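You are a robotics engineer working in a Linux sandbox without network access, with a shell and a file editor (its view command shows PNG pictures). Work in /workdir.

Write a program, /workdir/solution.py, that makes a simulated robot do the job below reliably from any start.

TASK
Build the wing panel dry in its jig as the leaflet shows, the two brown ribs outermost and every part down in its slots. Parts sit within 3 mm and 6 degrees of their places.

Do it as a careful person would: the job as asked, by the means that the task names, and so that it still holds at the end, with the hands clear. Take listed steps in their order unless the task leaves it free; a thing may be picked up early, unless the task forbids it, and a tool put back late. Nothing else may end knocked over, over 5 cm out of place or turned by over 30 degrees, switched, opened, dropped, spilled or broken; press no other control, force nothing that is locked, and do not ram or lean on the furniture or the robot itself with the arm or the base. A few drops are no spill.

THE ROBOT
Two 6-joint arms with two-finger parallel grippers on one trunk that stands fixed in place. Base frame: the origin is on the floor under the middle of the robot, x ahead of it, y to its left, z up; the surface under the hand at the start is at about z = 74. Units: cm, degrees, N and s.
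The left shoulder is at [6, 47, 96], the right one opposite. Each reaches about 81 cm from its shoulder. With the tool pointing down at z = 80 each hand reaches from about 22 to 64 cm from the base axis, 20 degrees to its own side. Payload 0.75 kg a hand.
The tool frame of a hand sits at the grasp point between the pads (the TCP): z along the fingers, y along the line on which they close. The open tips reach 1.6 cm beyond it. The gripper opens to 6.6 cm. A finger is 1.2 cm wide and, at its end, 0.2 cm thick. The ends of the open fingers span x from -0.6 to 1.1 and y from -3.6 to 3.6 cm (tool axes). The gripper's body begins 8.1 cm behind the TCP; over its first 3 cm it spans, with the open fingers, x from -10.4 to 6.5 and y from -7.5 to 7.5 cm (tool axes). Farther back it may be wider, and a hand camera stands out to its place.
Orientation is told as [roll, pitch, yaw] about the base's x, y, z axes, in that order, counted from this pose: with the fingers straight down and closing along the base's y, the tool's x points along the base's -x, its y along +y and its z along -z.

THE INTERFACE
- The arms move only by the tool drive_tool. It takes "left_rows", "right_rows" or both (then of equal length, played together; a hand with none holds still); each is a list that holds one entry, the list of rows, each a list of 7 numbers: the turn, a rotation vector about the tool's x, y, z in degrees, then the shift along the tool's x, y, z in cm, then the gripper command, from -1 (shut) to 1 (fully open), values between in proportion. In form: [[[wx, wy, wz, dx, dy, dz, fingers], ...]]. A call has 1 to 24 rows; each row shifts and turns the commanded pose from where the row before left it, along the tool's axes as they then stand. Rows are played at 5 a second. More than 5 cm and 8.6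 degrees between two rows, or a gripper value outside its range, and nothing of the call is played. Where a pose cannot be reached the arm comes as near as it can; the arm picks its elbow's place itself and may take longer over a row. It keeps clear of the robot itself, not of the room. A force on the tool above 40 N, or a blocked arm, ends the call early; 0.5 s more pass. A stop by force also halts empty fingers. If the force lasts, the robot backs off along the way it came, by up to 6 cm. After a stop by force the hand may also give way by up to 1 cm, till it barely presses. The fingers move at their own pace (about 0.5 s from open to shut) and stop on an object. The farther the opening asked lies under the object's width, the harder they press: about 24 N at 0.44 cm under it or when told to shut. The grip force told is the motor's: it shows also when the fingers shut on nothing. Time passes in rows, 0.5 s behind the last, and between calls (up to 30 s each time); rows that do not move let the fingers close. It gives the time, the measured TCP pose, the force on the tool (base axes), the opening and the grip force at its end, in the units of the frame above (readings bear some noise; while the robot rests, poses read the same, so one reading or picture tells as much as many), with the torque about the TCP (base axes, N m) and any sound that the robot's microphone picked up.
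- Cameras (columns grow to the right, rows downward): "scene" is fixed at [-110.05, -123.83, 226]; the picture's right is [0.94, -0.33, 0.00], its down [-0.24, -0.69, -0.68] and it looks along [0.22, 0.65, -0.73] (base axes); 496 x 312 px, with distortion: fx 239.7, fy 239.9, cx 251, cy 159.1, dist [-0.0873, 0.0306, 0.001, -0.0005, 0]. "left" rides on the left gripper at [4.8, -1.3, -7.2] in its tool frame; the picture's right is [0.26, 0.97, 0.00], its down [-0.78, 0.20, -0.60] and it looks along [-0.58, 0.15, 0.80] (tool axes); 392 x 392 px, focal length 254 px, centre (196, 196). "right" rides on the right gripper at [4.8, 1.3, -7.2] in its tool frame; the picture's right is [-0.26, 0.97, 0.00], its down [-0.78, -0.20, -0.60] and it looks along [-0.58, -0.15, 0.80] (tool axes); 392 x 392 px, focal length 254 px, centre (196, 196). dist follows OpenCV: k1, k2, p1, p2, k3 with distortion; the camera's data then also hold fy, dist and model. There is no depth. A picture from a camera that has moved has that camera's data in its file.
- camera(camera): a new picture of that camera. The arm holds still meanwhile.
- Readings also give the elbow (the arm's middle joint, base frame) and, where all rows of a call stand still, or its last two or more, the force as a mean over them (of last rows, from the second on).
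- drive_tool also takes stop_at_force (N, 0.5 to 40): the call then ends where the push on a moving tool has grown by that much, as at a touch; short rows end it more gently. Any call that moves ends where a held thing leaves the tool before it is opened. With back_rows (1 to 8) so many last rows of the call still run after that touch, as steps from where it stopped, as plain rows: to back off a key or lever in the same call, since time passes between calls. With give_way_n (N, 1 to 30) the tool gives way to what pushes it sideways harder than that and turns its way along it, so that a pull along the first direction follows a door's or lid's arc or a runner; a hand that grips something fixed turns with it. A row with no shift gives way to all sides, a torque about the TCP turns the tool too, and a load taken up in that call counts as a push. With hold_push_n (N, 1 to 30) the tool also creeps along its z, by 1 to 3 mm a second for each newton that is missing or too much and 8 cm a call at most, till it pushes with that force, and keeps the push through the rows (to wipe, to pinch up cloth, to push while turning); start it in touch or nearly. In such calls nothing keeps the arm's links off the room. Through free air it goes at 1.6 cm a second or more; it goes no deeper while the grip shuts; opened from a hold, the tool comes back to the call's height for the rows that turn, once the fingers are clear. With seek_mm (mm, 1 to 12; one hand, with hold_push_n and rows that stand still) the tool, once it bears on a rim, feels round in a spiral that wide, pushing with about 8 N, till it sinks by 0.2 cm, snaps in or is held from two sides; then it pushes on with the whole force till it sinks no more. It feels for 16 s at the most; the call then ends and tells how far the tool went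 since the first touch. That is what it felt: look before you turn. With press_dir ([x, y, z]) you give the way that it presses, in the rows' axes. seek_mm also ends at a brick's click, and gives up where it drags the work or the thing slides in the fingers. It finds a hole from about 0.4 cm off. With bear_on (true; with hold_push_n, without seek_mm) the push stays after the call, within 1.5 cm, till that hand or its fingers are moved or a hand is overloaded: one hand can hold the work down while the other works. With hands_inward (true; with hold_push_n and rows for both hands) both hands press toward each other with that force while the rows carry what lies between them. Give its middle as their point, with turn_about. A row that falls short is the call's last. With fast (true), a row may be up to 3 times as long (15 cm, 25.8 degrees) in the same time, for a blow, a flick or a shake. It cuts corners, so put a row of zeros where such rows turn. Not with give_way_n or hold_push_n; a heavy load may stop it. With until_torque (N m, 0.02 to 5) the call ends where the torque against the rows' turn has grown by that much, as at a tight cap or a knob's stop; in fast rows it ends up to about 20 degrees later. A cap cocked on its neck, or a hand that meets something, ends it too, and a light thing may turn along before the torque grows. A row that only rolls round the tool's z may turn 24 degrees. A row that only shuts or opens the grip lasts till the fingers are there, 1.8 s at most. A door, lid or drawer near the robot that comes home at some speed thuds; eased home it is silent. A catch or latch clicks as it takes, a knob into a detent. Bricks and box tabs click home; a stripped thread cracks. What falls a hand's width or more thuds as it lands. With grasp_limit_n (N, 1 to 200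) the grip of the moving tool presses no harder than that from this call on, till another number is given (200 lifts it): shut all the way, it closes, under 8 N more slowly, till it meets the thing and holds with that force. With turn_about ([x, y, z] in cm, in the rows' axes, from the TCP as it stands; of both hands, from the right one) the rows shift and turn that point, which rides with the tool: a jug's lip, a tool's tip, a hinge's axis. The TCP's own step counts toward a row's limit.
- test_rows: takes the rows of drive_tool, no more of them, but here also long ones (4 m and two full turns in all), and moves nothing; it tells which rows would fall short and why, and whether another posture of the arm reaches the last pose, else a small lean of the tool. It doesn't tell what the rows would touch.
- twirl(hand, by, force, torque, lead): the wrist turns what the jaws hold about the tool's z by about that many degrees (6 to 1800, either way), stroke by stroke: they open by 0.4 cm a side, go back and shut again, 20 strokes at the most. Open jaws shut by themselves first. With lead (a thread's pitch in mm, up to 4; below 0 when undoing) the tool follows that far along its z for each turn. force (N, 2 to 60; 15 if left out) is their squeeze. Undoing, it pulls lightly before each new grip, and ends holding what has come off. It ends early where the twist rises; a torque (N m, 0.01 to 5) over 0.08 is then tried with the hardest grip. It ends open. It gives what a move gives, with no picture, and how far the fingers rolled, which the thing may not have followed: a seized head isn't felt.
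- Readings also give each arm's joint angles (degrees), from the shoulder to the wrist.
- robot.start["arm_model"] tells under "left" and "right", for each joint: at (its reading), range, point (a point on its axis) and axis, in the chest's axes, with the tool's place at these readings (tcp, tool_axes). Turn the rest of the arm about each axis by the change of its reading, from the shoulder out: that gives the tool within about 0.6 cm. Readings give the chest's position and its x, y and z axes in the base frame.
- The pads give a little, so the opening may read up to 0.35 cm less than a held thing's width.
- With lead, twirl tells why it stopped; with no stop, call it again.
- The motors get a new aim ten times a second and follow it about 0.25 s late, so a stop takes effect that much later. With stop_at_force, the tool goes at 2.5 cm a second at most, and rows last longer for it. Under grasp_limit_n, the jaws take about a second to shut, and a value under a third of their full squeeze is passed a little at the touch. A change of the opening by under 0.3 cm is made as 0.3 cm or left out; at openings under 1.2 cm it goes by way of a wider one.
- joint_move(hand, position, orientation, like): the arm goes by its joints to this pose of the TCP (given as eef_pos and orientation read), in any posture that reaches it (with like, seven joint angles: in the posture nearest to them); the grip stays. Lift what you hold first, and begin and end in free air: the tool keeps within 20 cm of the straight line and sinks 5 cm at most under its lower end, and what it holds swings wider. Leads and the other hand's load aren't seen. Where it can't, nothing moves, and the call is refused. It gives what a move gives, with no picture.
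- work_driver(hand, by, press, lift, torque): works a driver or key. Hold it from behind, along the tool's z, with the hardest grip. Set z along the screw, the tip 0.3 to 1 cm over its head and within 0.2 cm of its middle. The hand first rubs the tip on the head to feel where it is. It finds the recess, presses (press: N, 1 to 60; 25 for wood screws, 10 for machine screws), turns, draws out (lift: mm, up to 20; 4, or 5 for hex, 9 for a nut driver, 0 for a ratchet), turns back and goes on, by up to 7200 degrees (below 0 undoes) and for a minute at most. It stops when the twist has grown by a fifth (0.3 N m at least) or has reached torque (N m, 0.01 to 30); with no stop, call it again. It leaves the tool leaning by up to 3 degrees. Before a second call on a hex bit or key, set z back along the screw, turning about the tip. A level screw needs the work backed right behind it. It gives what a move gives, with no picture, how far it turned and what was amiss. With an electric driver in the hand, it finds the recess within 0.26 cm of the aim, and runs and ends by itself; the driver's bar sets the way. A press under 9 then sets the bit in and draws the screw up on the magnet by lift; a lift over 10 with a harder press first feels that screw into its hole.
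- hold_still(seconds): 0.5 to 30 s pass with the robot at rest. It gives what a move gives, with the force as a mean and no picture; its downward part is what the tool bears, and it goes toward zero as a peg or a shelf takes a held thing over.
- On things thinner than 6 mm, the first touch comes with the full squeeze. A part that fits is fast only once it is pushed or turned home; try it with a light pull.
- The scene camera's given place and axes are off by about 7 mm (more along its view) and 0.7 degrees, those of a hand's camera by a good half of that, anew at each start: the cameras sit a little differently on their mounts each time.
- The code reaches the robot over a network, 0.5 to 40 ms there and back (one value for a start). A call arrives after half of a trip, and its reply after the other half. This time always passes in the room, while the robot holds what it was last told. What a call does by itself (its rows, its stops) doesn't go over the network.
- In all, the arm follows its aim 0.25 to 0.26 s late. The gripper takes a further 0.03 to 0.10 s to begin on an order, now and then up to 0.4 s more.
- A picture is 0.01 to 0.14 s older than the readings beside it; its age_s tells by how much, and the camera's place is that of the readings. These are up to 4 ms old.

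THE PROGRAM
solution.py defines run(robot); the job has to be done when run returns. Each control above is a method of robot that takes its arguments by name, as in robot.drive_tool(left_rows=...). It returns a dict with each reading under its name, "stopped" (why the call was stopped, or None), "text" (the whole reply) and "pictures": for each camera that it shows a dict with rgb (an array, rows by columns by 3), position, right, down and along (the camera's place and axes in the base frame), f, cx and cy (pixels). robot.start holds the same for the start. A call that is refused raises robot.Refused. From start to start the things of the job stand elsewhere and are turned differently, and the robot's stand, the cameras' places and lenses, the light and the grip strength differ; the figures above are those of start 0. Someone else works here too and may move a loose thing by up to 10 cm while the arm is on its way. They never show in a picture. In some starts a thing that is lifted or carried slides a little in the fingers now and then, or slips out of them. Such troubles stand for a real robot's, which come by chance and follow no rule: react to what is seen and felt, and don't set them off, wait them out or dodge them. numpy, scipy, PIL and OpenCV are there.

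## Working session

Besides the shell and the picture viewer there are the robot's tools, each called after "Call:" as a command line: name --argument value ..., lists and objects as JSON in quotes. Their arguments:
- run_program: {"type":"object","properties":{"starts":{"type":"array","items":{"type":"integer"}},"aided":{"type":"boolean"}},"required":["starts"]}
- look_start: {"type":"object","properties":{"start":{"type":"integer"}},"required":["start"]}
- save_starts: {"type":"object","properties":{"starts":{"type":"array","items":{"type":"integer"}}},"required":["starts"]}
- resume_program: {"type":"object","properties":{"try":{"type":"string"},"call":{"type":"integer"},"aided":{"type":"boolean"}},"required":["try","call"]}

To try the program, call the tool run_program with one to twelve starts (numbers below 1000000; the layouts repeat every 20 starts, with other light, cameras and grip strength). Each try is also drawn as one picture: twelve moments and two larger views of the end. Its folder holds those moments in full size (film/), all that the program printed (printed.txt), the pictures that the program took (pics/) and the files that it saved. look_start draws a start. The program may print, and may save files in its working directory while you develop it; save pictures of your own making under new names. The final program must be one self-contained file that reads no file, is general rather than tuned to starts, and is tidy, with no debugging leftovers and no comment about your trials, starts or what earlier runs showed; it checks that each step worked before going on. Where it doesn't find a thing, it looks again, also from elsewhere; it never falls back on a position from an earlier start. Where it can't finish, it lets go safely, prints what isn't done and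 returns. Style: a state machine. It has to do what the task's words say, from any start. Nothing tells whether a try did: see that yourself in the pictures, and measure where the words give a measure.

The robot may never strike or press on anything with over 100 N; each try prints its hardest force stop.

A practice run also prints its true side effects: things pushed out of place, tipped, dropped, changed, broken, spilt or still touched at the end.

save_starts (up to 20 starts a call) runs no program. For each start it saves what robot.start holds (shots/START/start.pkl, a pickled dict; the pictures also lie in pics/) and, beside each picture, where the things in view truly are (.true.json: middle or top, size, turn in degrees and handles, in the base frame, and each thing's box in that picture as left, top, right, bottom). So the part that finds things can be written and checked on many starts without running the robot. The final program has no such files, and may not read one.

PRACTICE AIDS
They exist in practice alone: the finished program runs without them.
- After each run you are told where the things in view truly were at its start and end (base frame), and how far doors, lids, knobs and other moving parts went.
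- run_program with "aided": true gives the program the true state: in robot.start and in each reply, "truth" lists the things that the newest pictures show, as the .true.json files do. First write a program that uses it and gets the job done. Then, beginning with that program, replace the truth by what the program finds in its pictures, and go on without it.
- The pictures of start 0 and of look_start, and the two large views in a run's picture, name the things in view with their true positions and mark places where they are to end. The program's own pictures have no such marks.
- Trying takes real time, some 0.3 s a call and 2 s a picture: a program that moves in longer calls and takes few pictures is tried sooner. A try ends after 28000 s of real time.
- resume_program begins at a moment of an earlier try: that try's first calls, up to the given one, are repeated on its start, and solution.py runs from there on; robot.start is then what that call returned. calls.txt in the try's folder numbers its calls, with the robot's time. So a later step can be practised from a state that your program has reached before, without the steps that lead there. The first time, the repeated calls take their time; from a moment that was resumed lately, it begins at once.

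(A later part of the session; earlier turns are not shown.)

```bash
cd /workdir && cat src/60_bench.py src/70_plan.py
```

```text
# ---------------------------------------------------------------- the bench

KIT = {"spar holder": 1, "rib holder": 1, "strip holder": 1, "trailing edge": 1, "leading edge": 1,
       "main spar": 1, "rear spar": 1, "carbon tube": 1, "stringer": 1, "foam rib": 5,
       "end rib": 2, "servo mount": 2}
SLOTS = {"spar holder": [(("main spar", "rear spar"), shift(2, 0, 0.58)),
                         (("rear spar", "main spar"), shift(-2, 0, 0.58))],
         "rib holder": [(("foam rib", "end rib"), shift(0, 3.5 * k, 0.58)) for k in range(-3, 4)],
         "strip holder": [(("carbon tube",), shift(8.2, 0, 1.4)), (("stringer",), shift(4.2, 0, 1.4)),
                          (("leading edge",), shift(-0.55, 0, 1.4)),
                          (("trailing edge",), shift(-6.8, 0, 1.4))]}
FREE_ENDED = ("carbon tube", "stringer")
REVERSIBLE = ("main spar", "rear spar", *FREE_ENDED)
STRIPS = (*REVERSIBLE, "leading edge", "trailing edge")
HALF_TURN = turn("z", 180)
UPRIGHT = [np.eye(4)]
CLEAR, SURE, LIKELY = 0.34, 0.3, 0.24


class Thing:
    def __init__(self, kind, pose):
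        self.kind, self.shape, self.pose = kind, SHAPES[kind], pose
        self.length = norm(self.shape.high - self.shape.low)
        self.seat, self.examined, self.presses, self.doubts = None, False, 0, 0

    @property
    def middle(self):
        return apply(self.pose, self.shape.centre)


def filled(holder):
    """A holder as one shape with the parts that it is made for."""
    shape = Shape().include(SHAPES[holder], np.eye(4))
    for kinds, slot in SLOTS[holder]:
        if kinds[0] != "trailing edge":
            shape.include(SHAPES[kinds[0]], slot)
    return shape.finish()


def showing(backdrops, shape, pose, count=3):
    """The backdrops that show the most of a shape."""
    points = apply(pose, shape.outline(2.0))

    def worth(backdrop):
        seen = apply(inverse(backdrop.camera), points)
        x, y = np.round(project(seen)).astype(int).T
        inside = (x >= 0) & (x < SIZE) & (y >= 0) & (y < SIZE)
        return (~backdrop.hidden[y[inside], x[inside]] / norm(seen[inside])).sum()

    return [b for b in sorted(backdrops, key=worth, reverse=True)[:count] if worth(b) > 0]


def strength(result):
    return (result.score - 0.2) * result.count ** 0.5


def is_match(result, score=LIKELY):
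    return result.score > score and result.count > 30


def best_fit(shape, guesses, doubt, backdrops, radius):
    results = [fit(shape, guess, doubt, showing(backdrops, shape, guess), radius) for guess in guesses]
    return max(results, key=strength, default=Fit(None, 0, 0, None))


def tumbled(kind, tilted):
    """The ways in which a part may lie after a fall: rolled about its length, and maybe tilted."""
    shape = SHAPES[kind]
    size = shape.high - shape.low
    along, across = "xy" if size[0] > size[1] else "yx"
    last_roll = {"carbon tube": 0, "stringer": 90, "main spar": 180, "rear spar": 180}.get(kind, 330)
    turns = [turn(across, np.degrees(rise / size.max())) @ turn(along, roll) @ shift(*-shape.centre)
             for rise in ((0, -2.8, 2.8) if tilted else (0,)) for roll in range(0, last_roll + 1, 30)]
    return [shift(z=-apply(turned, shape.vertices)[:, 2].min()) @ turned for turned in turns]


def about_middle(shape, frames):
    return shift(*shape.centre) @ frames @ shift(*-shape.centre)


def most_upright(kind, pose):
    """Of the poses in which a part looks the same, the one that is nearest to upright."""
    rolls = {"carbon tube": np.arange(360), "stringer": [0, 180]}.get(kind, [0])
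    poses = pose @ about_middle(SHAPES[kind], turn("y", rolls))
    return poses[poses[:, 2, 2].argmax()]


class Bench:
    """What is known of the things on the table."""

    def __init__(self, calibration):
        self.calibration, self.things, self.fallen = calibration, [], set()
        self.bare, self.clutter = np.zeros(Relief.CELLS, np.float32), 3.5

    def area(self):
        """The part of the table, around the jig, where the kit may be."""
        x, y = self.calibration.jig()[:2, 3]
        return np.array([(x - 26, y - 54), (x + 18, y + 51)])

    def origin(self):
        """The jig's frame, on which the table and the leaflet depend; a rough one till it is found."""
        return self.calibration.jig() if self.calibration.sightings else shift(50, -8, TABLE_Z)

    def items(self, *left_out):
        items = [(SHAPES["jig"], self.calibration.jig())] if self.calibration.sightings else []
        return items + [(thing.shape, thing.pose) for thing in self.things if thing not in left_out]

    def relief(self, *left_out):
        return Relief(self.items(*left_out), self.origin(), self.clutter)

    def drawing(self, picture, items):
        return Drawing(picture, [(SHAPES["table"], self.origin()), *items, *picture.intruders])

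    def backdrops(self, pictures, *left_out):
        return [self.drawing(picture, self.items(*left_out)) for picture in pictures]

    def on_jig(self, points):
        local = apply(inverse(self.calibration.jig()), points)
        return (np.abs(local[..., :2]) < SHAPES["jig"].high[:2]).all(-1)

    def missing(self, kind):
        return KIT[kind] - sum(thing.kind == kind for thing in self.things)

    def free_slots(self, part):
        """The poses, either way round, that a part would have in its empty places in the holders."""
        poses = [holder.pose @ slot for holder in self.things
                 for kinds, slot in SLOTS.get(holder.kind, ()) if part.kind == kinds[0]]
        poses = [pose for pose in poses if all(norm(thing.middle - apply(pose, part.shape.centre)) > 2.5
                                               for thing in self.things
                                               if thing is not part and thing.kind not in SLOTS)]
        return np.reshape([(pose, pose @ HALF_TURN) for pose in poses], (-1, 4, 4))

    def find_jig(self, picture):
        """Searches one picture for the jig, with a camera that is still off by some degrees."""
        shape, backdrops, doubt = SHAPES["jig"], self.backdrops([picture]), spread(1.5, 1.5, 1, 3, 3, 3)
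        guesses = search(shape, UPRIGHT, backdrops, [0], ((38, -40), (68, 30)), 16, 36)
        best = best_fit(shape, [g for g in guesses if abs(heading(g)) < 45][:6], doubt, backdrops, 30)
        if best.count:
            best = best_fit(shape, best.pose @ shift(y=np.arange(-10, 11, 5)), doubt, backdrops, 20)
        if best.score < SURE or best.count < 200:
            return False
        self.calibration.guess_jig(best.pose)
        self.calibration.learn(picture.hand, picture.joints, inverse(picture.camera) @ best.pose,
                               best.covariance)
        return True

    def learn_from(self, picture):
        """Improves the calibration by the jig in a picture; tells whether that showed it."""
        calibration = self.calibration
        backdrops = [self.drawing(picture, self.items()[1:])]
        doubt = calibration.doubt(picture.hand, picture.joints)
        radius = 40 if calibration.count(picture.hand) < 3 else 16
        best = Fit(None, 0, 0, None)
        for widening in (1, 2, 4)[:3 if radius == 40 else 1]:
            best = max(best, fit(SHAPES["jig"], calibration.jig(), doubt * widening + spread(*[0.2] * 6),
                                 backdrops, radius), key=strength)
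            if best.score > 0.5:
                break
        if best.score < SURE or best.count < 150:
            return False
        best = fit(SHAPES["jig"], best.pose, spread(2, 2, 2, 5, 5, 5), backdrops)
        calibration.learn(picture.hand, picture.joints, inverse(picture.camera) @ best.pose,
                          best.covariance)
        return True

    def register(self, picture):
        """Corrects the camera's place for this one picture, if that shows enough of the jig."""
        doubt = 4 * self.calibration.doubt(picture.hand, picture.joints)
        result = fit(SHAPES["jig"], self.origin(), doubt, [self.drawing(picture, self.items()[1:])])
        if result.score > SURE and result.count > 150:
            picture.correction = inverse(picture.camera) @ self.origin() @ inverse(result.pose) @ picture.camera
        return picture

    def review(self, pictures, area):
        """Checks the loose things against new pictures, and searches the area for missing ones."""
        for thing in [thing for thing in self.things if thing.seat is None]:
            result = best_fit(thing.shape, [thing.pose], spread(0.2, 0.2, 0.1, 0.5, 0.5, 0.5),
                              self.backdrops(pictures, thing), 0)
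            if result.count > 60 and result.score < LIKELY:
                self.things.remove(thing)
        for kind in KIT:
            find = self.find_holder if kind in SLOTS else self.find_part
            while self.missing(kind) and find(kind, pictures, area):
                pass
        self.map_bare_table(pictures)

    def add(self, kind, result):
        """Takes a match as a new thing, if it is a sure one and no other thing is in its place."""
        thing = Thing(kind, result.pose)
        if not is_match(result, SURE) or any(norm(other.middle - thing.middle) < 1.0 for other in self.things
                                             if (other.kind in SLOTS) == (kind in SLOTS)):
            return None
        thing.examined = kind not in STRIPS and kind not in self.fallen
        self.things.append(thing)
        return thing

    def find_holder(self, kind, pictures, area):
        backdrops, doubt = self.backdrops(pictures), spread(0.4, 0.6, 0.05, 0.1, 0.1, 2)
        for shape in (filled(kind), SHAPES[kind]):
            guesses = search(shape, UPRIGHT, backdrops, [0], area, 6)
            result = best_fit(shape, guesses, doubt, backdrops, 12)
            if result.score < 0.7 * SURE:
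                continue
            pitch = 5 if kind == "spar holder" else 3.5
            result = best_fit(shape, result.pose @ shift(y=[-pitch, 0, pitch]), doubt, backdrops, 8)
            holder = Thing(kind, result.pose)
            self.things.append(holder)
            parts = self.find_in_slots(holder, pictures)
            self.things.remove(holder)
            result = best_fit(holder.shape, [holder.pose], doubt / 9, self.backdrops(pictures), 0)
            if self.add(kind, result._replace(score=result.score + 0.05 * len(parts))):
                return True
        return False

    def find_in_slots(self, holder, pictures):
        """Finds out which part, if any, stands in each place where a holder is meant to have one."""
        slots = [(kinds, Thing(kinds[0], holder.pose @ slot)) for kinds, slot in SLOTS[holder.kind]]
        slots = [(kinds, stand_in) for kinds, stand_in in slots
                 if all(norm(thing.middle - stand_in.middle) > 1 for thing in self.things
                        if thing is not holder)]
        self.things += [stand_in for _, stand_in in slots]
        doubt, parts = spread(0.1, 0.1, 0.05, 0.3, 0.3, 0.3), []
        for kinds, stand_in in slots:
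            self.things.remove(stand_in)
            backdrops = showing(self.backdrops(pictures), stand_in.shape, stand_in.pose)
            guesses = [stand_in.pose, stand_in.pose @ HALF_TURN]
            results = {kind: best_fit(SHAPES[kind], guesses, doubt, backdrops, 0) for kind in kinds}
            kind = max(kinds, key=lambda kind: strength(results[kind]))
            if results[kind].count and sum(part.kind == kind for part in parts) < KIT[kind]:
                parts += filter(None, [self.add(kind, results[kind])])
        return parts

    def match_standing(self, kind, backdrops, area, hints):
        shape = SHAPES[kind]
        doubt = spread(0.4, 0.8, 0.4, 2, 8, 60 / norm(shape.high - shape.low))
        guesses = search(shape, UPRIGHT, backdrops, [0, 0.6, 1.4], area, 6, 6.0)
        result = best_fit(shape, [*hints, *guesses], doubt, backdrops, 12)
        if not result.count:
            return result
        unrolled = result.pose @ turn("y", np.degrees(np.arcsin(result.pose[2, 0])))
        results = [best_fit(shape, [guess], doubt, backdrops, 12)
                   for guess in (unrolled, unrolled @ HALF_TURN)]
        return max([result, *results],
                   key=lambda result: strength(result) * result.pose[2, 2] ** 4 if result.count else 0)

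    def match_fallen(self, kind, backdrops, area):
        """In a small area the part may also lie on top of other things."""
        shape, small = SHAPES[kind], np.ptp(area, axis=0).max() < 45
        size = shape.high - shape.low
        doubt = carried(spread(0.5, 0.5, 0.5, *np.where(size == size.max(), 12, 80 / size.max())),
                        adjoint(shift(*shape.centre)))
        heights = np.arange(0, 5.0 if small else 1.5, 0.7)
        results = [best_fit(shape, [guess], doubt, backdrops, 14)
                   for guess in search(shape, tumbled(kind, small), backdrops, heights, area, 24, 6.0)]
        flips = about_middle(shape, from_twist(180 * np.eye(6)[[3, 4, 5]]))
        guesses = [guess for result in sorted(results, key=strength)[-3:] if result.count
                   for guess in (result.pose, *result.pose @ flips)]
        return best_fit(shape, guesses, doubt / 2, backdrops, 10)

    def match(self, kind, backdrops, area, hints=()):
        """The best match of a part within an area, whichever way round it is."""
        result = self.match_standing(kind, backdrops, area, hints)
        if kind in self.fallen:
            fallen = self.match_fallen(kind, backdrops, area)
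            if strength(fallen) > 1.1 * strength(result):
                result = fallen
        if not is_match(result):
            return result
        if kind in STRIPS:
            result = find_ends(SHAPES[kind], result, backdrops)
        return result._replace(pose=most_upright(kind, result.pose))

    def find_part(self, kind, pictures, area):
        result = self.match(kind, self.backdrops(pictures), area)
        return result.count and self.add(kind, result)

    def map_bare_table(self, pictures):
        """Marks where the pictures show nothing but the table top."""
        x, y = Relief.centres()
        points = np.stack(np.broadcast_arrays(x, y, TABLE_Z), -1)
        votes = np.zeros(Relief.CELLS, np.float32)
        for backdrop in self.backdrops(pictures):
            pixels, free = in_sight(backdrop, points)
            vote = np.float32(0.5 - true_tones(backdrop)[1]) * ~backdrop.hidden * (backdrop.face == 1)
            votes += free * sample(vote, pixels)
        self.bare = np.where(votes == 0, self.bare, votes)


# ---------------------------------------------------------------- planning

def seats(x, ys, z=0.0):
    return [shift(x, y, RAIL_Z + z) for y in ys]


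# The leaflet's steps: which part goes where in the jig, and its way in, as
# points (toward the tail, above the seat) at which the hand is brought to rest.
Step = namedtuple("Step", "kind seats way_in")
STEPS = [Step("main spar", seats(MAIN_X, [0]), [(0, 1.8), (0, 0.9)]),
< truncated lines 301-302 >
...(-0.97, STATIONS[[0, -1]]), [(0, 3.15), (0, 1.7), (0, 0.7)]),
         Step("foam rib", seats(-0.97, STATIONS[1:-1]), [(0, 3.15), (0, 1.7), (0, 0.7)]),
         Step("servo mount", seats(-0.25, [-7.5, 7.5]), [(0.15, 3.3), (0.12, 2.45), (-0.15, 2.2), (-0.12, 1.3)]),
         Step("carbon tube", seats(-6.09, [0], 1.66), [(0, 1.35)]),
         Step("stringer", seats(1.47, [0], 1.57), [(0, 1.1)]),
         Step("leading edge", seats(-8.6, [0]), [(-0.15, 2.6), (-0.08, 1.45), (0, 0.7)]),
         Step("trailing edge", seats(7.63, [0]), [(0.12, 1.55), (0.03, 0.95)])]
LAYER = {"main spar": 0, "rear spar": 0, "end rib": 1, "foam rib": 1, "servo mount": 1}
BAYS = STATIONS[:-1] + 2.5
FINGERTIP = shift(0.36, 0, TIP)
PUT_PLAY, TIGHT_PLAY, PICK_PLAY, HANDOVER_PLAY = 0.2, 0.4, 1.1, 1.9
HOVER, STANDOFF = 4.0, 8.0

# A grasp's frame is that of the tool in the part's axes.
Grasps = namedtuple("Grasps", "frames widths costs")
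Grip = namedtuple("Grip", "arm frame width")


def pinches(across, width, spots, cost=0.0):
    """Grasps that close along the y of the frame across, with the fingertips at (x, z) spots."""
    along, height, lean, flip = np.array([(*spot, lean, flip) for spot in spots
                                          for lean in (0, -12, 12, -24, 24, -33, 33, -42, 42)
                                          for flip in (0, 180)]).T
    frames = (across @ shift(along, 0, height + 0.4 * np.abs(np.sin(np.radians(lean))))
              @ turn("y", lean) @ turn("z", flip) @ DOWN @ inverse(FINGERTIP))
    return Grasps(frames, np.full(len(lean), width), cost + (lean / 40) ** 2 + (along / 9) ** 2)


def strip_pinches(width, height, base=np.eye(4), cost=0.0):
    return pinches(base @ turn("z", 90), width,
                   [(y + aside, height) for y in BAYS for aside in (0, -1.2, 1.2)], cost)


def rolled_pinches(kind, *rolls):
    """Grasps across a strip that lies rolled about its length."""
    for roll in rolls:
        corners = apply(turn("y", roll), SHAPES[kind].vertices)
        low, high = corners.min(0), corners.max(0)
        yield strip_pinches(high[0] - low[0], 0.05,
                            turn("y", -roll) @ shift((low[0] + high[0]) / 2, 0, low[2]), 1.0)


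def grasps_of(kind, families):
    """Joins families of grasps; those cost more that bring the part right before the lens."""
    frames, widths, costs = map(np.concatenate, zip(*families))
    lenses = apply(frames, (CAMERA_MOUNT["left"] + CAMERA_MOUNT["right"])[:3, 3] / 2)
    distances = cKDTree(SHAPES[kind].outline(0.5)).query(lenses)[0]
    return Grasps(frames, widths, costs + np.maximum(5 - distances, 0))


RIB_PINCHES = [pinches(np.eye(4), 0.6, [(1.35, 1.0), (-1.9, 1.0)]),
               pinches(np.eye(4), 0.6, [(1.35, 1.6), (-1.9, 1.7)], 0.5),
               *(pinches(shift(z=1.47) @ turn("x", side), 2.94, [(-3.95, -0.25), (-1.3, -0.25)], 1.0)
                 for side in (90, -90))]
GRASPS = {kind: grasps_of(kind, families) for kind, families in {
    "main spar": [strip_pinches(0.5, 1.3), *rolled_pinches("main spar", 90, -90, 180)],
    "rear spar": [strip_pinches(0.5, 0.55), strip_pinches(0.5, 1.1, cost=6.0),
                  *rolled_pinches("rear spar", 90, -90, 180)],
    "end rib": RIB_PINCHES,
    "foam rib": RIB_PINCHES,
    "servo mount": [pinches(np.eye(4), 1.2, [(-1.0, 1.1)]),
                    pinches(np.eye(4), 1.2, [(-1.0, 1.6), (-0.5, 1.6)], 0.5),
                    pinches(shift(-1.0) @ turn("z", 90), 2.34, [(0, 1.3)], 0.5),
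                    *(pinches(shift(z=0.125) @ turn("x", side), 0.25, [(2.3, 0.8)], 1.0)
                      for side in (90, -90)),
                    pinches(turn("x", 180), 4.2, [(-1.0, -0.8), (1.0, -0.8)], 1.0)],
    "carbon tube": [strip_pinches(1.0, 0.15)],
    "stringer": [strip_pinches(0.6, 0.05), *rolled_pinches("stringer", 90, -90)],
    "leading edge": [strip_pinches(1.8, 0.45), *rolled_pinches("leading edge", 90, -142)],
    "trailing edge": [strip_pinches(3.8, 0.0), *rolled_pinches("trailing edge", 165),
                      *(strip_pinches(3.8, -0.1, shift(1.9) @ turn("y", -roll) @ shift(-1.85), roll / 8)
                        for roll in (8, 15))],
}.items()}
# Points on each part at which the fingertips may press it down. Where the
# fourth number is not zero they stand beside it and push that way along x first.
RIB_CRESTS = [(-3.8, 0, 2.97, 0), (-1.2, 0, 2.94, 0), (1.0, 0, 2.66, 0), (3.9, 0, 2.03, 0)]
PRESS_POINTS = {"end rib": RIB_CRESTS, "foam rib": RIB_CRESTS, "servo mount": [(-1.0, 0, 2.9, 0)],
                **{kind: [(x, y, z, way) for y in (*BAYS, -10, 10) for x, z, way in points] for kind, points in {
                    "main spar": [(0, 2.9, 0)], "rear spar": [(0, 1.8, 0)], "carbon tube": [(0, 1.0, 0)],
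                    "stringer": [(0, 0.8, 0)], "leading edge": [(0.5, 2.09, 0)],
                    "trailing edge": [(-1.2, 1.1, 0), (1.2, 0.45, 0), (2.1, -0.2, -1), (-1.9, 0.9, 1)]}.items()}}


def effort(arm, tools, openings, relief):
    """How hard it is to work with the hand at these frames; infinite where it cannot."""
    cost = np.full(tools.shape[:-2], np.inf)
    joints = arm.solve(tools)
    usable = joint_room(joints) > 0
    joints, tools = joints[usable], tools[usable]
    openings = np.broadcast_to(openings, cost.shape)[usable]
    above = arm.solve(shift(z=HOVER) @ tools)
    room = np.minimum(joint_room(joints), joint_room(above))
    gap, margin = np.concatenate([relief.grasp_gaps(tools[k:k + 2000], openings[k:k + 2000])
                                  for k in range(0, len(tools) + 1, 2000)], 1)
    cost[usable] = np.where((room > 0) & (gap > -0.1) & (np.abs(above - joints).max(1) < 35),
                            2 * np.exp(-np.abs(room) / 6) + (joints[:, 3] / 90) ** 2
                            + np.clip(0.3 - margin, 0, 1) * 2, np.inf)
    return cost


def pressing(thing, place, arms, relief):
    """How best to set the shut fingertips on a part that lies a little off its place, if that
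    can help: the arm, its tool frame, and the way that the fingertips then have to go."""
    points, sideways = np.split(np.array(PRESS_POINTS[thing.kind]), [3], 1)
    spots, homes, pushes = apply(thing.pose, points), apply(place, points), sideways * place[:3, 0]
    need = (spots - homes)[:, 2] + 4 * (((homes - spots) * pushes).sum(1) - 0.15 * norm(pushes))
    spots -= 0.8 * pushes
    k, yaw, tilt = (values.ravel() for values in np.meshgrid(
        np.arange(len(spots)), np.arange(0, 360, 15), np.arange(-40, 41, 8)))
    tools = shift(*spots[k].T) @ turn("z", yaw) @ turn("x", tilt) @ DOWN @ inverse(FINGERTIP)
    lengthwise = tools[:, :3, 0] @ thing.pose[:3, np.argmax(thing.shape.high - thing.shape.low)]
    costs = (np.array([effort(arm, tools, 0.0, relief) for arm in arms]) + (tilt / 30) ** 2
             + np.where(sideways[k, 0], 1 - lengthwise ** 2, lengthwise ** 2)
             + (norm(spots - thing.middle)[k] / 9) ** 2 - 8 * need[k])
    hand, best = np.unravel_index(costs.argmin(), costs.shape)
    if not np.isfinite(costs[hand, best]) or need[k[best]] < 0.12:
        return None
    return arms[hand], tools[best], (homes - spots)[k[best]]


def resting_places(thing, relief, bare):
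    """Poses between the two arms in which a part would stand on a flat, free surface."""
    x, y, yaw = np.meshgrid(np.arange(26, 50, 1.0), np.arange(-30, 31, 2.0), np.arange(0, 360, 15))
    poses = shift(x.ravel(), y.ravel()) @ turn("z", yaw.ravel())
    low, high = thing.shape.low[:2] - 0.5, thing.shape.high[:2] + 0.5
    x, y = np.meshgrid(*(np.linspace(a, b, int(b - a) + 2) for a, b in zip(low, high)))
    footprint = apply(poses, np.c_[x.ravel(), y.ravel(), np.zeros(x.size)])
    heights = relief.under(relief.wide, footprint).max(1)
    under = relief.under(relief.exact, footprint)
    firm = np.where(heights > TABLE_Z + 0.01, (under > heights[:, None] - 0.01).all(1),
                    (relief.under(bare, footprint) > 0).all(1))
    poses[:, 2, 3] = heights
    poses = poses[firm & (heights < TABLE_Z + PLATE_Z + 0.01)]
    return poses[RANDOM.permutation(len(poses))[:500]]


def seatings(kind):
    """The poses, in the axes of its seat, in which a part may be let go, and what each costs.
    A trailing edge may have its thin side raised, which lets the hand reach farther."""
    if kind != "trailing edge":
        return [(np.eye(4), 0.0)] + [(HALF_TURN, 0.0)] * (kind in REVERSIBLE)
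    corner = SHAPES[kind].low[0]
    return [(shift(corner + roll / 47, 0, height) @ turn("y", -roll) @ shift(-corner), roll / 3 + 4 * height)
            for roll in (0, 7, 14, 21, 28) for height in (0, 0.45)]


def hand_gaps(grip, grasps):
    """For each grasp, how much room is to spare between the hand that comes to take a part
    and the hand that holds it and then draws back."""
    backing = shift(z=[0, -3])
    fingers = apply(grip.frame @ backing, both_fingers(FINGER_POINTS, grip.width + 0.5)).reshape(-1, 3)
    body = apply(grip.frame @ backing, BODY_POINTS).reshape(-1, 3)
    tools = grasps.frames @ backing[:, None]
    coming = both_fingers(FINGER_POINTS[::2], grasps.widths + HANDOVER_PLAY)
    return np.min([distance_to(fingers, tools, coming) - 0.5, distance_to(body, tools, coming) - 2,
                   distance_to(np.r_[fingers, body], tools, BODY_POINTS) - 2], (0, 1))


def meeting_pose(thing, grips, relief, count=20000):
    """A pose of a part in the air between the arms at which both can have these grips on it."""
    poses = shift(*RANDOM.uniform((28, -14, 82), (48, 14, 98), (count, 3)).T)
    poses[:, :3, :3] = Rotation.from_quat(RANDOM.standard_normal((count, 4))).as_matrix()
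    poses = poses @ shift(*-thing.shape.centre)
    cost, apart = 0.15 * (apply(poses, thing.shape.centre)[:, 2] - TABLE_Z), 0
    for arm, frame, _ in grips:
        joints = arm.solve(poses @ frame @ shift(z=[[0], [-STANDOFF]]))
        room = joint_room(joints).min(0)
        cost += np.where(room > 6, 3 * np.exp(-np.abs(room) / 12) + (joints[0, :, 3] / 70) ** 2, np.inf)
        apart += SIDE[arm.hand] * apply(poses @ frame, [0, 0, -WRIST_TO_TCP])[:, 1]
    cost[apart < 16] = np.inf
    points = np.concatenate([thing.shape.outline(1.5),
                             *(apply(grip.frame, hand_points(FULL_OPENING)) for grip in grips)])
    for k in np.argsort(cost)[:300]:
        if np.isfinite(cost[k]) and relief.travel_gap(poses[k], points) > 2:
            return poses[k]
    return None


class Plan:
    """The cheapest way of a part to one of the free seats, if need be by way of a resting place
    or of the other hand."""

    REGRASP, HANDOVER, EASY, DEAD_END = 5.0, 14.0, 7.0, 1000.0

    def __init__(self, thing, free_seats, arms, bench, variety):
        self.thing, self.arms, self.bench, self.relief = thing, arms, bench, bench.relief(thing)
        self.grasps = GRASPS[thing.kind]
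        self.costs = self.grasps.costs + RANDOM.uniform(0, variety, len(self.grasps.costs))
        self.seats, self.targets, self.ahead = [], np.zeros((0, 4, 4)), np.zeros(0)
        for seat in free_seats:
            for pose, cost in seatings(thing.kind):
                self.offer([bench.calibration.jig() @ seat @ pose], [cost], seat)
        self.holding = (self.efforts(self.targets, PUT_PLAY) + self.ahead[:, None]).min(1)
        sunk = max(0, TABLE_Z - apply(thing.pose, thing.shape.vertices)[:, 2].min())
        for self.play in (PICK_PLAY, TIGHT_PLAY):
            picking = self.efforts(shift(z=[sunk]) @ thing.pose, self.play)[:, 0]
            if np.isfinite(picking).any():
                break
        self.offer(shift(z=[sunk + 0.6]) @ thing.pose, [2 * self.DEAD_END], None)
        if (picking + self.holding).min() > self.EASY:
            self.offer_resting_places()
        total = picking + np.minimum(self.holding, [[self.handing_over(arm)] for arm in arms])
        hand, k = np.unravel_index(total.argmin(), total.shape)
        self.cost, self.grip = total[hand, k], Grip(arms[hand], self.grasps.frames[k], self.grasps.widths[k])

    def efforts(self, poses, play):
        """The cost of each arm, pose and grasp, for poses that are about equally upright."""
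        cost = np.full((len(self.arms), len(poses), len(self.costs)), np.inf)
        downward = (self.grasps.frames[:, :3, 2] @ poses[:, 2, :3].T < -0.45).any(1)
        cost[..., downward] = [effort(arm, poses[:, None] @ self.grasps.frames[downward],
                                      self.grasps.widths[downward] + play, self.relief) for arm in self.arms]
        return cost + self.costs / 2

    def offer(self, targets, ahead, seat):
        self.targets, self.ahead = np.r_[self.targets, targets], np.r_[self.ahead, ahead]
        self.seats += [seat] * len(targets)

    def offer_resting_places(self):
        places = np.concatenate([resting_places(self.thing, self.relief, self.bench.bare),
                                 self.bench.free_slots(self.thing)])
        resting = self.efforts(places, PICK_PLAY)
        for _ in range(2):
            ahead = (resting + self.holding[:, None]).min((0, 2), initial=np.inf) + self.REGRASP
            self.holding = np.minimum(self.holding, (resting + ahead[:, None]).min(1, initial=np.inf))
        self.offer(places, np.minimum(ahead, self.DEAD_END), None)

    def handing_over(self, giver):
        return self.HANDOVER + self.holding[1 - self.arms.index(giver)].min()

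    def destination(self, grip, seating):
        """Where best to put the part, held like this: its pose, and its seat if it is one.
        There is no pose if it had better go into the other hand."""
        for afresh in (False, True):
            if afresh:
                self.offer_resting_places()
            total = effort(grip.arm, self.targets @ grip.frame, grip.width + PUT_PLAY, self.relief) + self.ahead
            total[[seat is not None and not seating for seat in self.seats]] = np.inf
            k = total.argmin()
            if total[k] < self.DEAD_END:
                break
        if seating and total[k] > self.handing_over(grip.arm):
            return None, None
        if not np.isfinite(total[k]):
            raise Interrupted("there is no place to put the part")
        return self.targets[k], self.seats[k]

    def meeting(self, grip):
        """A pose in the air at which the other hand can take the part over, and its grip."""
        hand = 1 - self.arms.index(grip.arm)
        useful = np.isfinite(self.holding[hand])
        grasps = Grasps(*(column[useful] for column in self.grasps))
        gaps = hand_gaps(grip, grasps)
        costs = (self.holding[hand] + self.costs / 2)[useful] + 4 * np.maximum(1 - gaps, 0)
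        for k in np.argsort(np.where(gaps > 0, costs, np.inf))[:min(12, (gaps > 0).sum())]:
            taking = Grip(self.arms[hand], grasps.frames[k], grasps.widths[k])
            pose = meeting_pose(self.thing, (grip, taking), self.relief)
            if pose is not None:
                return pose, taking
        raise Interrupted("the hands cannot meet on the part")
```

```bash
cd /workdir && cat src/90_builder.py
```

```text
# ---------------------------------------------------------------- the state machine

TIP_POINT = FINGERTIP[None, :3, 3]


def grid(xs, ys, z, step):
    x, y = np.meshgrid(np.arange(xs[0], xs[1] + 0.1, step), np.arange(ys[0], ys[1] + 0.1, step))
    return np.c_[x.ravel(), y.ravel(), np.full(x.size, z)]


def seat_pose(thing, seat):
    """The pose in a seat that is nearest to the part's own."""
    turned = thing.kind in REVERSIBLE and thing.pose[:3, 1] @ seat[:3, 1] < 0
    return seat @ HALF_TURN if turned else seat


def seat_error(thing, seat):
    """How far a part's corners lie from where they belong. As no part can sink below its seat,
    that counts for nothing; a shift that nothing stops counts more."""
    corners = thing.shape.vertices
    if thing.kind == "carbon tube":
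        corners = corners * [0, 1, 0] + thing.shape.centre
    errors = (apply(thing.pose, corners) - apply(seat_pose(thing, seat), corners)) @ seat[:3, :3]
    errors[:, 2] -= min(errors[:, 2].mean(), 0)
    return np.abs(errors * [1, 1.55 if thing.kind in FREE_ENDED else 1, 1]).max()


def way_out(tool):
    """The direction, along the faces of the fingers, that is nearest to straight up."""
    direction = np.cross(tool[:3, 1], np.cross([0, 0, 1], tool[:3, 1]))
    return direction / norm(direction)


def is_gripped(grip):
    return max(grip.width - 0.35, 0.06) < grip.arm.width < grip.width + 0.3


class Builder:
    """Each state is a method that returns the next state."""

    PATIENCE, TOLERANCE, NEARLY = 12, 0.3, 1.1

    def __init__(self, robot):
        self.calibration = Calibration()
        self.bench = Bench(self.calibration)
        self.arms = {hand: Arm(robot, hand, self.calibration) for hand in HANDS}
        self.step = self.plan = self.thing = self.target = self.seat = None
        self.grip = self.next_grip = self.pressure = self.interrupted = self.reason = None
        self.held, self.areas, self.troubles, self.insertions = False, [], 0, 0

    def run(self):
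        state = self.start
        while state:
            try:
                state = state()
            except Interrupted as interruption:
                if state != self.recover:
                    self.interrupted = state
                state = self.trouble(str(interruption), self.recover)

    # Moving

    def other(self, arm):
        return self.arms["left" if arm.hand == "right" else "right"]

    def holds(self, arm):
        return self.held and arm is self.grip.arm

    def load_points(self, arm, step=1.5):
        """Points on the part in the hand, in the tool's axes."""
        if not self.holds(arm):
            return np.zeros((0, 3))
        return apply(inverse(self.grip.frame), self.thing.shape.outline(step))

    def moving_points(self, arm):
        return np.r_[hand_points(arm.opening), self.load_points(arm)]

    def obstacle(self, arm):
        other = self.other(arm)
        return np.r_[arm_points(other, other.joints), apply(other.tool, self.load_points(other))]

    def relief(self):
        return self.bench.relief(self.thing if self.held else None)

    def resting_joints(self, arm):
        return arm.solve(shift(34, 56 * SIDE[arm.hand], 102) @ DOWN)

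    def travel(self, arm, joints):
        path = route(arm, arm.joints, joints, self.relief(), self.moving_points(arm), self.obstacle(arm))
        if path is None:
            raise Interrupted("there is no free way")
        arm.follow(path)

    def park(self, arm):
        if np.abs(arm.joints - self.resting_joints(arm)).max() > 10:
            self.travel(arm, self.resting_joints(arm))

    def above(self, arm, tool):
        """The frame over a place of work from which the hand is free to travel."""
        gap = self.relief().travel_gap(tool, self.moving_points(arm))
        return shift(z=np.clip(0.7 - gap, 2.5, 6)) @ tool

    def go_above(self, arm, tool):
        self.park(self.other(arm))
        self.travel(arm, arm.solve(self.above(arm, tool)))

    def close_on(self, grip, play, backward, room):
        """Comes at the part against the backward direction and shuts the fingers on it. They
        touch down where the room under them is small. Gives the grip as it came about."""
        arm, tool = grip.arm, self.thing.pose @ grip.frame
        tips = apply(FINGERTIP, [[0, -2, 0], [0, 2, 0]])
        corners = apply(self.thing.pose, self.thing.shape.vertices) - apply(tool, TIP_POINT)
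        ready = shift(*backward * min((corners @ backward).max() + 0.5, 3.5)) @ tool
        arm.grip(grip.width + play)
        arm.line(ready)
        arm.settle(ready, tips, min(0.15, play / 5))
        if room < 0.35:
            arm.line(shift(z=-room - 0.25) @ tool, pace=0.6, touching=True)
        else:
            arm.line(tool, pace=0.6)
            arm.settle(tool, tips, 0.1, 3)
        arm.grip(0)
        if not is_gripped(grip):
            raise Interrupted(f"the fingers missed the {self.thing.kind}")
        return grip._replace(frame=grip.frame @ from_twist(twist_between(tool, arm.tool) * [1, 0, 1, 0, 1, 0]))

    def lower(self, goal, allowance):
        """Lowers the part to a frame, and feels about for the way if it stays too high."""
        arm, thing = self.grip.arm, self.thing
        about = (shift(*apply(goal @ inverse(self.grip.frame), thing.shape.centre))
                 @ turn("z", heading(self.calibration.jig())))
        sway = [1, thing.kind not in FREE_ENDED, 0, 0, 0, np.degrees(1 / max(thing.length / 2, 6))]
        ways = np.zeros((6, 6))
        ways[:, [0, 1, 5]] = (1, 1, 0), (-1, -1, 0), (1, -1, 0), (-1, 1, 0), (0, 0, 1), (0, 0, -1)
        arm.line(goal, pace=0.6, touching=True)
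        if arm.miss(goal, TIP_POINT)[0, 2] < allowance:
            return True
        for aside in from_twist(np.concatenate([ways * sway * reach for reach in (0.15, 0.25, 0.35)])):
            arm.line(about @ aside @ inverse(about) @ goal, pace=0.3, touching=True)
            if arm.miss(goal, TIP_POINT)[0, 2] < allowance:
                arm.line(goal, pace=0.3, touching=True)
                return True
        return False

    # Seeing

    def picture(self, arm):
        picture, other = arm.picture(), self.other(arm)
        picture.intruders = hand_items(other.tool, other.width)
        return picture

    def look(self, arm, points, distances, worth):
        """Takes a picture from where it is worth most, and tells how well it shows each point."""
        relief, obstacle = self.relief(), self.obstacle(arm)
        arm.opening = FULL_OPENING
        joints, shown = viewpoints(arm, points, distances, relief, obstacle)
        if len(joints):
            values = worth(joints, shown) * (1 - np.abs(joints - arm.joints).max(1) / 1500)
            for k in np.argsort(-values)[:8]:
                path = route(arm, arm.joints, joints[k], relief, hand_points(FULL_OPENING), obstacle)
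                if path is not None:
                    arm.follow(path)
                    return self.picture(arm), shown[k]
        raise Interrupted("there is no place to look from")

    def look_at_part(self, arm, distances):
        """A picture of the whole of the part at work, with both its ends."""
        points = apply(self.thing.pose, self.thing.shape.outline(2.5))
        ends = norm(points - self.thing.middle) > 0.4 * self.thing.length
        return self.look(arm, points, distances, lambda _, shown: shown.mean(1) + shown[:, ends].min(1))[0]

    def witness(self):
        """A picture of the part at work from the other hand, if that can get to see it."""
        try:
            return [self.bench.register(self.look_at_part(self.other(self.grip.arm), (16, 42)))]
        except Interrupted:
            return []

    def locate(self, pictures, guesses, near, far, sliding=False, lowest=-np.inf):
        """Fits the part at work near the first guess; more freely only if that fits clearly better
        and does not lie too low. Near and far are each a covariance and the pixels to search."""
        shape, backdrops = self.thing.shape, self.bench.backdrops(pictures, self.thing)
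        best = max((best_fit(shape, guesses[:1], near[0], backdrops, radius) for radius in (0, near[1])),
                   key=lambda result: result.score)
        free = best_fit(shape, guesses, far[0], backdrops, far[1])
        if free.score > 1.1 * best.score + 0.01 and apply(free.pose, shape.centre)[2] > lowest:
            best = free
        return find_ends(shape, best, backdrops) if sliding and is_match(best) else best

    def sight(self, grip):
        """Measures the part from the hand that is about to grip it; tells whether it is there."""
        to_part = adjoint(grip.frame @ FINGERTIP)
        result = self.locate([self.picture(grip.arm)], [self.thing.pose],
                             (carried(spread(0.25, 0.25, 0.15, 1, 1, 1), to_part), 18),
                             (carried(spread(0.6, 0.6, 0.2, 3, 2, 3), to_part), 36))
        there = is_match(result, max(CLEAR - 0.04 * self.troubles, LIKELY))
        if there:
            self.thing.pose = result.pose
        return there

    def measure_grip(self, witnessed):
        """Measures how the part lies in the fingers; tells whether that worked."""
        arm, frame, width = self.grip
        if not is_gripped(self.grip):
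            raise Interrupted(f"the {self.thing.kind} has left the fingers")
        self.thing.pose = arm.tool @ inverse(frame)
        pictures = [self.picture(arm)] + (self.witness() if witnessed else [])
        to_part, roll = adjoint(frame @ FINGERTIP), 4 if width > 2.5 or self.target is None else 0.8
        result = self.locate(pictures, [self.thing.pose],
                             (carried(spread(0.2, 0.04, 0.2, roll, 2, 0.4), to_part), 25),
                             (carried(spread(0.9, 0.05, 0.6, 2 * roll, 9, 0.4), to_part), 50),
                             self.thing.kind in STRIPS and len(pictures) > 1)
        if is_match(result):
            self.thing.pose, self.grip = result.pose, self.grip._replace(frame=inverse(result.pose) @ arm.tool)
        return is_match(result)

    def see_put_down(self, pictures):
        """Finds the part at work near its destination; tells whether it is there."""
        thing, place = self.thing, self.destination()
        result = self.locate(pictures, [place, thing.pose],
                             (spread(0.15, 0.15, 0.15, 1, 1, 0.7), 10), (spread(0.4, 0.5, 0.7, 5, 6, 2), 25),
                             thing.kind in FREE_ENDED, apply(place, thing.shape.centre)[2] - 0.35)
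        if is_match(result):
            self.thing.pose = result.pose
        return is_match(result)

    # Keeping track

    def free_seats(self, step):
        return [seat for seat in step.seats if all(thing.seat is not seat for thing in self.bench.things)]

    def destination(self):
        return self.target if self.seat is None else seat_pose(self.thing, self.calibration.jig() @ self.seat)

    def is_in_place(self):
        return self.seat is None or seat_error(self.thing, self.destination()) < self.TOLERANCE

    def is_covered(self):
        """Whether the part at work lies under others that are seated."""
        return any(thing.seat is not None and LAYER.get(thing.kind, 2) > LAYER.get(self.thing.kind, 2)
                   for thing in self.bench.things)

    def accept(self):
        """Books the part at work as being where it was to go."""
        if self.seat is not None:
            self.thing.seat, self.troubles = self.seat, 0
            self.bench.fallen.discard(self.thing.kind)
        elif self.insertions >= 4:
            return self.trouble(f"the {self.thing.kind} did not go into its slots", self.choose)
        return self.choose

    def trouble(self, reason, state):
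        """Goes on with the state, unless too much has gone wrong since a part was last seated."""
        self.troubles, self.reason = self.troubles + 1, reason
        if self.troubles > self.PATIENCE + 6:
            return self.report
        return self.give_up if self.troubles > self.PATIENCE and state != self.recover else state

    def lose(self, fallen):
        """Forgets where the part at work is, and has it searched for around there."""
        if self.thing in self.bench.things:
            self.bench.things.remove(self.thing)
        if fallen:
            self.bench.fallen.add(self.thing.kind)
        self.areas = [np.clip(self.thing.middle[:2] + [[-reach], [reach]], *self.bench.area())
                      for reach in (13, 21)]
        return self.trouble(f"the {self.thing.kind} is not where it was", self.survey)

    # States

    def start(self):
        for arm in self.arms.values():
            arm.jump(self.resting_joints(arm))
        return self.find_jig

    def find_jig(self):
        self.calibration.forget()
        points = grid((42, 64), (-38, 22), TABLE_Z, 5)
        unseen = np.ones(len(points))
        for _ in range(5):
            picture, shown = self.look(self.arms["right"], points, (35, 50), lambda _, s: s @ unseen)
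            if self.bench.find_jig(picture):
                return self.calibrate
            unseen *= 1 - 0.7 * shown
        return self.trouble("the jig was not found", self.find_jig)

    def calibrate(self):
        spots = grid((-10, 10), (-18, 18), RAIL_Z, 4)
        ends = np.abs(spots[:, 1]) > 11
        for hand, arm in self.arms.items():
            def worth(joints, shown):
                news = (np.linalg.slogdet(self.calibration.doubt(hand, joints))[1]
                        - np.linalg.slogdet(self.calibration.picture_noise(hand, joints))[1])
                return news * np.minimum(1, shown[:, ends].mean(1) / 0.35) ** 2

            for _ in range(12):
                if self.calibration.count(hand) < 7:
                    points = apply(self.calibration.jig(), spots)
                    self.bench.learn_from(self.look(arm, points, (18, 32), worth)[0])
            self.park(arm)
            if self.calibration.count(hand) < 6:
                return self.trouble("the jig was not seen often enough", self.find_jig)
        return self.survey

    def survey(self):
        """Looks around the place where a part went missing, else over the whole table."""
        everywhere = not self.areas
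        area = self.bench.area() if everywhere else self.areas.pop(0)
        points = grid(*area.T, TABLE_Z + 1, 4)
        if self.plan is None:
            points = points[~self.bench.on_jig(points)]
        need, pictures = np.full(len(points), 1.6 if everywhere else 2.4), []
        for hand, arm in self.arms.items():
            mine = points[:, 1] * SIDE[hand] > -1
            for _ in range(5 if everywhere else 3):
                if need[mine].sum() < 0.15 * len(points):
                    break
                self.park(self.other(arm))
                picture, shown = self.look(arm, points[mine], (22, 36),
                                           lambda _, shown: np.minimum(shown, need[mine]).sum(1))
                need[mine] = np.maximum(need[mine] - shown, 0)
                pictures.append(picture)
        self.bench.review(pictures, area)
        return self.choose

    def choose(self):
        self.step = next((step for step in STEPS if self.free_seats(step)), None)
        if self.step is None:
            return self.check
        kind, free_seats = self.step.kind, self.free_seats(self.step)
        loose = [thing for thing in self.bench.things if thing.kind == kind and thing.seat is None]
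        if len(loose) < len(free_seats) and self.troubles < 4 or not loose:
            if self.troubles > 1:
                self.bench.fallen.add(kind)
            return self.trouble(f"a {kind} was not found", self.survey)
        in_the_way = [thing for thing in loose if self.bench.on_jig(thing.middle)]
        self.plan = min((Plan(thing, free_seats, list(self.arms.values()), self.bench, 0.7 * self.troubles)
                         for thing in in_the_way or loose), key=lambda plan: plan.cost)
        self.thing, self.grip, self.areas = self.plan.thing, self.plan.grip, []
        if not np.isfinite(self.plan.cost):
            return self.lose(False)
        return self.approach if self.thing.examined else self.examine

    def examine(self):
        """Sees a long or fallen part whole, to be sure of its ends and of how it lies."""
        arm, thing = self.grip.arm, self.thing
        self.park(self.other(arm))
        pictures = [self.look_at_part(arm, (18, 30)) for _ in range(2 + (thing.kind in self.bench.fallen))]
        reach = min(0.4 * thing.length, 11)
        result = self.bench.match(thing.kind, self.bench.backdrops(pictures, thing),
                                  thing.middle[:2] + [[-reach], [reach]], [thing.pose])
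        if not is_match(result, SURE):
            return self.lose(False)
        thing.pose, thing.examined = result.pose, True
        return self.choose

    def approach(self):
        self.grip.arm.opening = FULL_OPENING
        self.go_above(self.grip.arm, self.thing.pose @ self.grip.frame)
        return self.pick if self.sight(self.grip) else self.lose(False)

    def pick(self):
        arm, tool = self.grip.arm, self.thing.pose @ self.grip.frame
        relief = self.bench.relief(self.thing)
        room = relief.gap(relief.exact, tool, both_fingers(FINGER_POINTS, self.grip.width + PUT_PLAY))
        self.grip = self.close_on(self.grip, self.plan.play, way_out(tool), room)
        self.held, self.insertions, self.thing.presses = True, 0, 0
        arm.line(self.above(arm, arm.tool), touching=True)
        return self.carry

    def carry(self):
        seating = self.insertions < 4 and self.troubles <= self.PATIENCE
        self.target, self.seat = self.plan.destination(self.grip, seating)
        if self.target is None:
            return self.hold_out
        self.go_above(self.grip.arm, self.target @ self.grip.frame)
        return self.aim

    def hold_out(self):
        """Brings the part to where the other hand can take it."""
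        arm = self.grip.arm
        self.insertions += 1
        pose, self.next_grip = self.plan.meeting(self.grip)
        self.park(self.other(arm))
        self.travel(arm, arm.solve(pose @ self.grip.frame))
        if not self.measure_grip(True):
            return self.carry
        moved = np.abs(twist_between(pose, self.thing.pose)) > [0.7] * 3 + [8] * 3
        return self.carry if moved.any() else self.take_over

    def take_over(self):
        giving, (arm, frame, _) = self.grip, self.next_grip
        arm.opening = FULL_OPENING
        self.travel(arm, arm.solve(self.thing.pose @ frame @ shift(z=-STANDOFF)))
        if not self.sight(self.next_grip):
            return self.carry
        self.grip = self.close_on(self.next_grip, HANDOVER_PLAY, -(self.thing.pose @ frame)[:3, 2], np.inf)
        self.insertions = 0
        giving.arm.grip(giving.width + PICK_PLAY)
        giving.arm.line(giving.arm.tool @ shift(z=-STANDOFF))
        return self.carry

    def aim(self):
        """Measures the part in the fingers, and makes sure that its destination still holds."""
        if self.seat is None:
            self.measure_grip(False)
            return self.insert
        if self.measure_grip(True):
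            target, seat = self.plan.destination(self.grip, True)
            if seat is self.seat and target[:3, 1] @ self.target[:3, 1] > 0:
                self.target = target
                return self.insert
        self.insertions += 1
        return self.carry

    def insert(self):
        arm, tool = self.grip.arm, self.target @ self.grip.frame
        points, tailward = self.load_points(arm, 3.0), self.calibration.jig()[:3, 0]
        way_in = self.step.way_in if self.seat is not None else [(0, 1.3)]
        entry, *goals = [shift(*aside * tailward + [0, 0, height]) @ tool
                         for aside, height in [*way_in, (0, -0.3)]]
        arm.line(shift(z=0.5) @ entry)
        arm.settle(shift(z=0.5) @ entry, points, 0.15, 2)
        arm.line(entry, pace=0.6)
        arm.settle(entry, points, 0.1)
        for goal in goals:
            if not self.lower(goal, 0.65 if goal is goals[-1] else 0.35) and self.insertions < 6:
                self.insertions += 1
                arm.line(self.above(arm, tool), touching=True)
                return self.carry
        if self.seat is not None and self.thing.kind in FREE_ENDED:
            arm.settle(shift(z=arm.miss(tool, TIP_POINT)[0, 2]) @ tool, TIP_POINT, 0.07, 4)
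        return self.release

    def release(self):
        arm = self.grip.arm
        self.thing.pose, self.held = arm.tool @ inverse(self.grip.frame), False
        arm.grip(max(self.grip.width + 0.6, 1.3))
        clear = shift(*2 * way_out(arm.tool)) @ arm.tool
        arm.line(clear, self.above(arm, clear))
        return self.inspect if self.troubles <= self.PATIENCE else self.give_up

    def inspect(self):
        """Looks at the part from where the hands are."""
        self.grip.arm.grip(FULL_OPENING)
        arms = [self.grip.arm] if self.seat is None else self.arms.values()
        seen = self.see_put_down([self.bench.register(self.picture(arm)) for arm in arms])
        return self.accept() if seen and self.is_in_place() else self.scrutinise

    def scrutinise(self):
        """Takes a close look at a part that does not seem to be where it was put."""
        thing = self.thing
        arm = max(self.arms.values(), key=lambda arm: SIDE[arm.hand] * thing.middle[1])
        self.park(self.other(arm))
        if not self.see_put_down([self.bench.register(self.look_at_part(arm, (14, 26))) for _ in range(3)]):
            return self.accept() if self.is_covered() else self.lose(True)
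        if self.is_in_place():
            return self.accept()
        if thing.presses < 3 and seat_error(thing, self.destination()) < self.NEARLY:
            thing.presses += 1
            self.pressure = pressing(thing, self.destination(), list(self.arms.values()), self.bench.relief(thing))
            if self.pressure:
                return self.press
        return self.trouble(f"the {thing.kind} is not down in its slots",
                            self.give_up if self.is_covered() else self.choose)

    def press(self):
        """Sets the shut fingertips on a part, draws it to its seat and presses it down."""
        arm, tool, way = self.pressure
        self.grip, arm.opening = Grip(arm, None, 0.0), 0.0
        self.go_above(arm, tool)
        arm.line(shift(z=0.8) @ tool)
        arm.settle(shift(z=0.8) @ tool, TIP_POINT, 0.1)
        lead = np.array([0, 0, -0.3])
        arm.line(shift(*lead) @ tool, pace=0.6, touching=True)
        goal = shift(*way[:2]) @ tool
        for sinking in (0, 0, min(way[2], 0) - 0.1):
            pull = np.clip(-arm.miss(goal, TIP_POINT)[0, :2], -1.5, 1.5)
            pull = np.clip(lead[:2] + pull, way[:2] - 0.3, way[:2] + 0.3) - lead[:2]
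            leads = lead + np.linspace(0.2, 1, 5)[:, None] * np.r_[pull, sinking]
            arm.glide(arm.solve(shift(*leads.T) @ tool), touching=True)
            lead = leads[-1]
        arm.line(self.above(arm, arm.tool), touching=True)
        return self.scrutinise

    def check(self):
        """Looks the whole panel over for a part that has shifted since it was seated."""
        pictures, points = [], apply(self.calibration.jig(), grid((-10, 10), (-16, 16), 4, 4))
        for arm in self.arms.values():
            self.park(self.other(arm))
            need = np.ones(len(points))
            for _ in range(2):
                picture, shown = self.look(arm, points, (18, 30), lambda _, shown: shown @ need)
                need *= 1 - 0.8 * shown
                pictures.append(self.bench.register(picture))
        for thing in [thing for thing in self.bench.things if thing.seat is not None and thing.doubts < 2]:
            self.thing, self.seat = thing, thing.seat
            if not (self.see_put_down(pictures) and self.is_in_place()):
                thing.seat, thing.doubts = None, thing.doubts + 1
                return self.scrutinise
        return self.finish

    def recover(self):
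        """Brings the hands apart and up into free air, and goes on by what they hold."""
        dropped = self.held and not is_gripped(self.grip)
        if dropped:
            self.thing.pose, self.held = self.grip.arm.tool @ inverse(self.grip.frame), False
        if "force" in self.reason and self.interrupted not in (self.pick, self.take_over, self.insert,
                                                               self.release, self.press):
            self.bench.clutter = min(self.bench.clutter + 2, 12)
        for arm in sorted(self.arms.values(), key=self.holds):
            if not self.holds(arm) and arm.opening < FULL_OPENING:
                arm.grip(min(max(arm.width + 0.8, 1.3), FULL_OPENING))
            if not self.holds(arm) and distance_to(self.obstacle(arm), arm.tool, self.moving_points(arm)) < 3:
                arm.line(arm.tool @ shift(z=-STANDOFF), touching=True)
            if self.relief().travel_gap(arm.tool, self.moving_points(arm)) < 1.5:
                arm.line(self.above(arm, arm.tool), touching=True)
            if not arm.in_step:
                arm.jump(arm.slack())
        if self.held:
            return self.carry
        if self.troubles > self.PATIENCE:
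            return self.give_up
        if self.interrupted in (self.pick, self.carry, self.hold_out, self.take_over, self.aim, self.insert):
            return self.lose(True)
        if self.interrupted in (self.release, self.press):
            return self.scrutinise
        return self.choose if self.interrupted in (self.examine, self.approach) else self.interrupted

    def give_up(self):
        return self.carry if self.held else self.finish

    def finish(self):
        for arm in self.arms.values():
            arm.opening = FULL_OPENING
            self.park(arm)
        return self.report

    def report(self):
        left = [f"{step.kind} ({len(self.free_seats(step))})" for step in STEPS if self.free_seats(step)]
        if left:
            print(f"Not done, since {self.reason}. Not in place: {', '.join(left)}.")
        else:
            print("The wing panel is built.")


def run(robot):
    Builder(robot).run()
```

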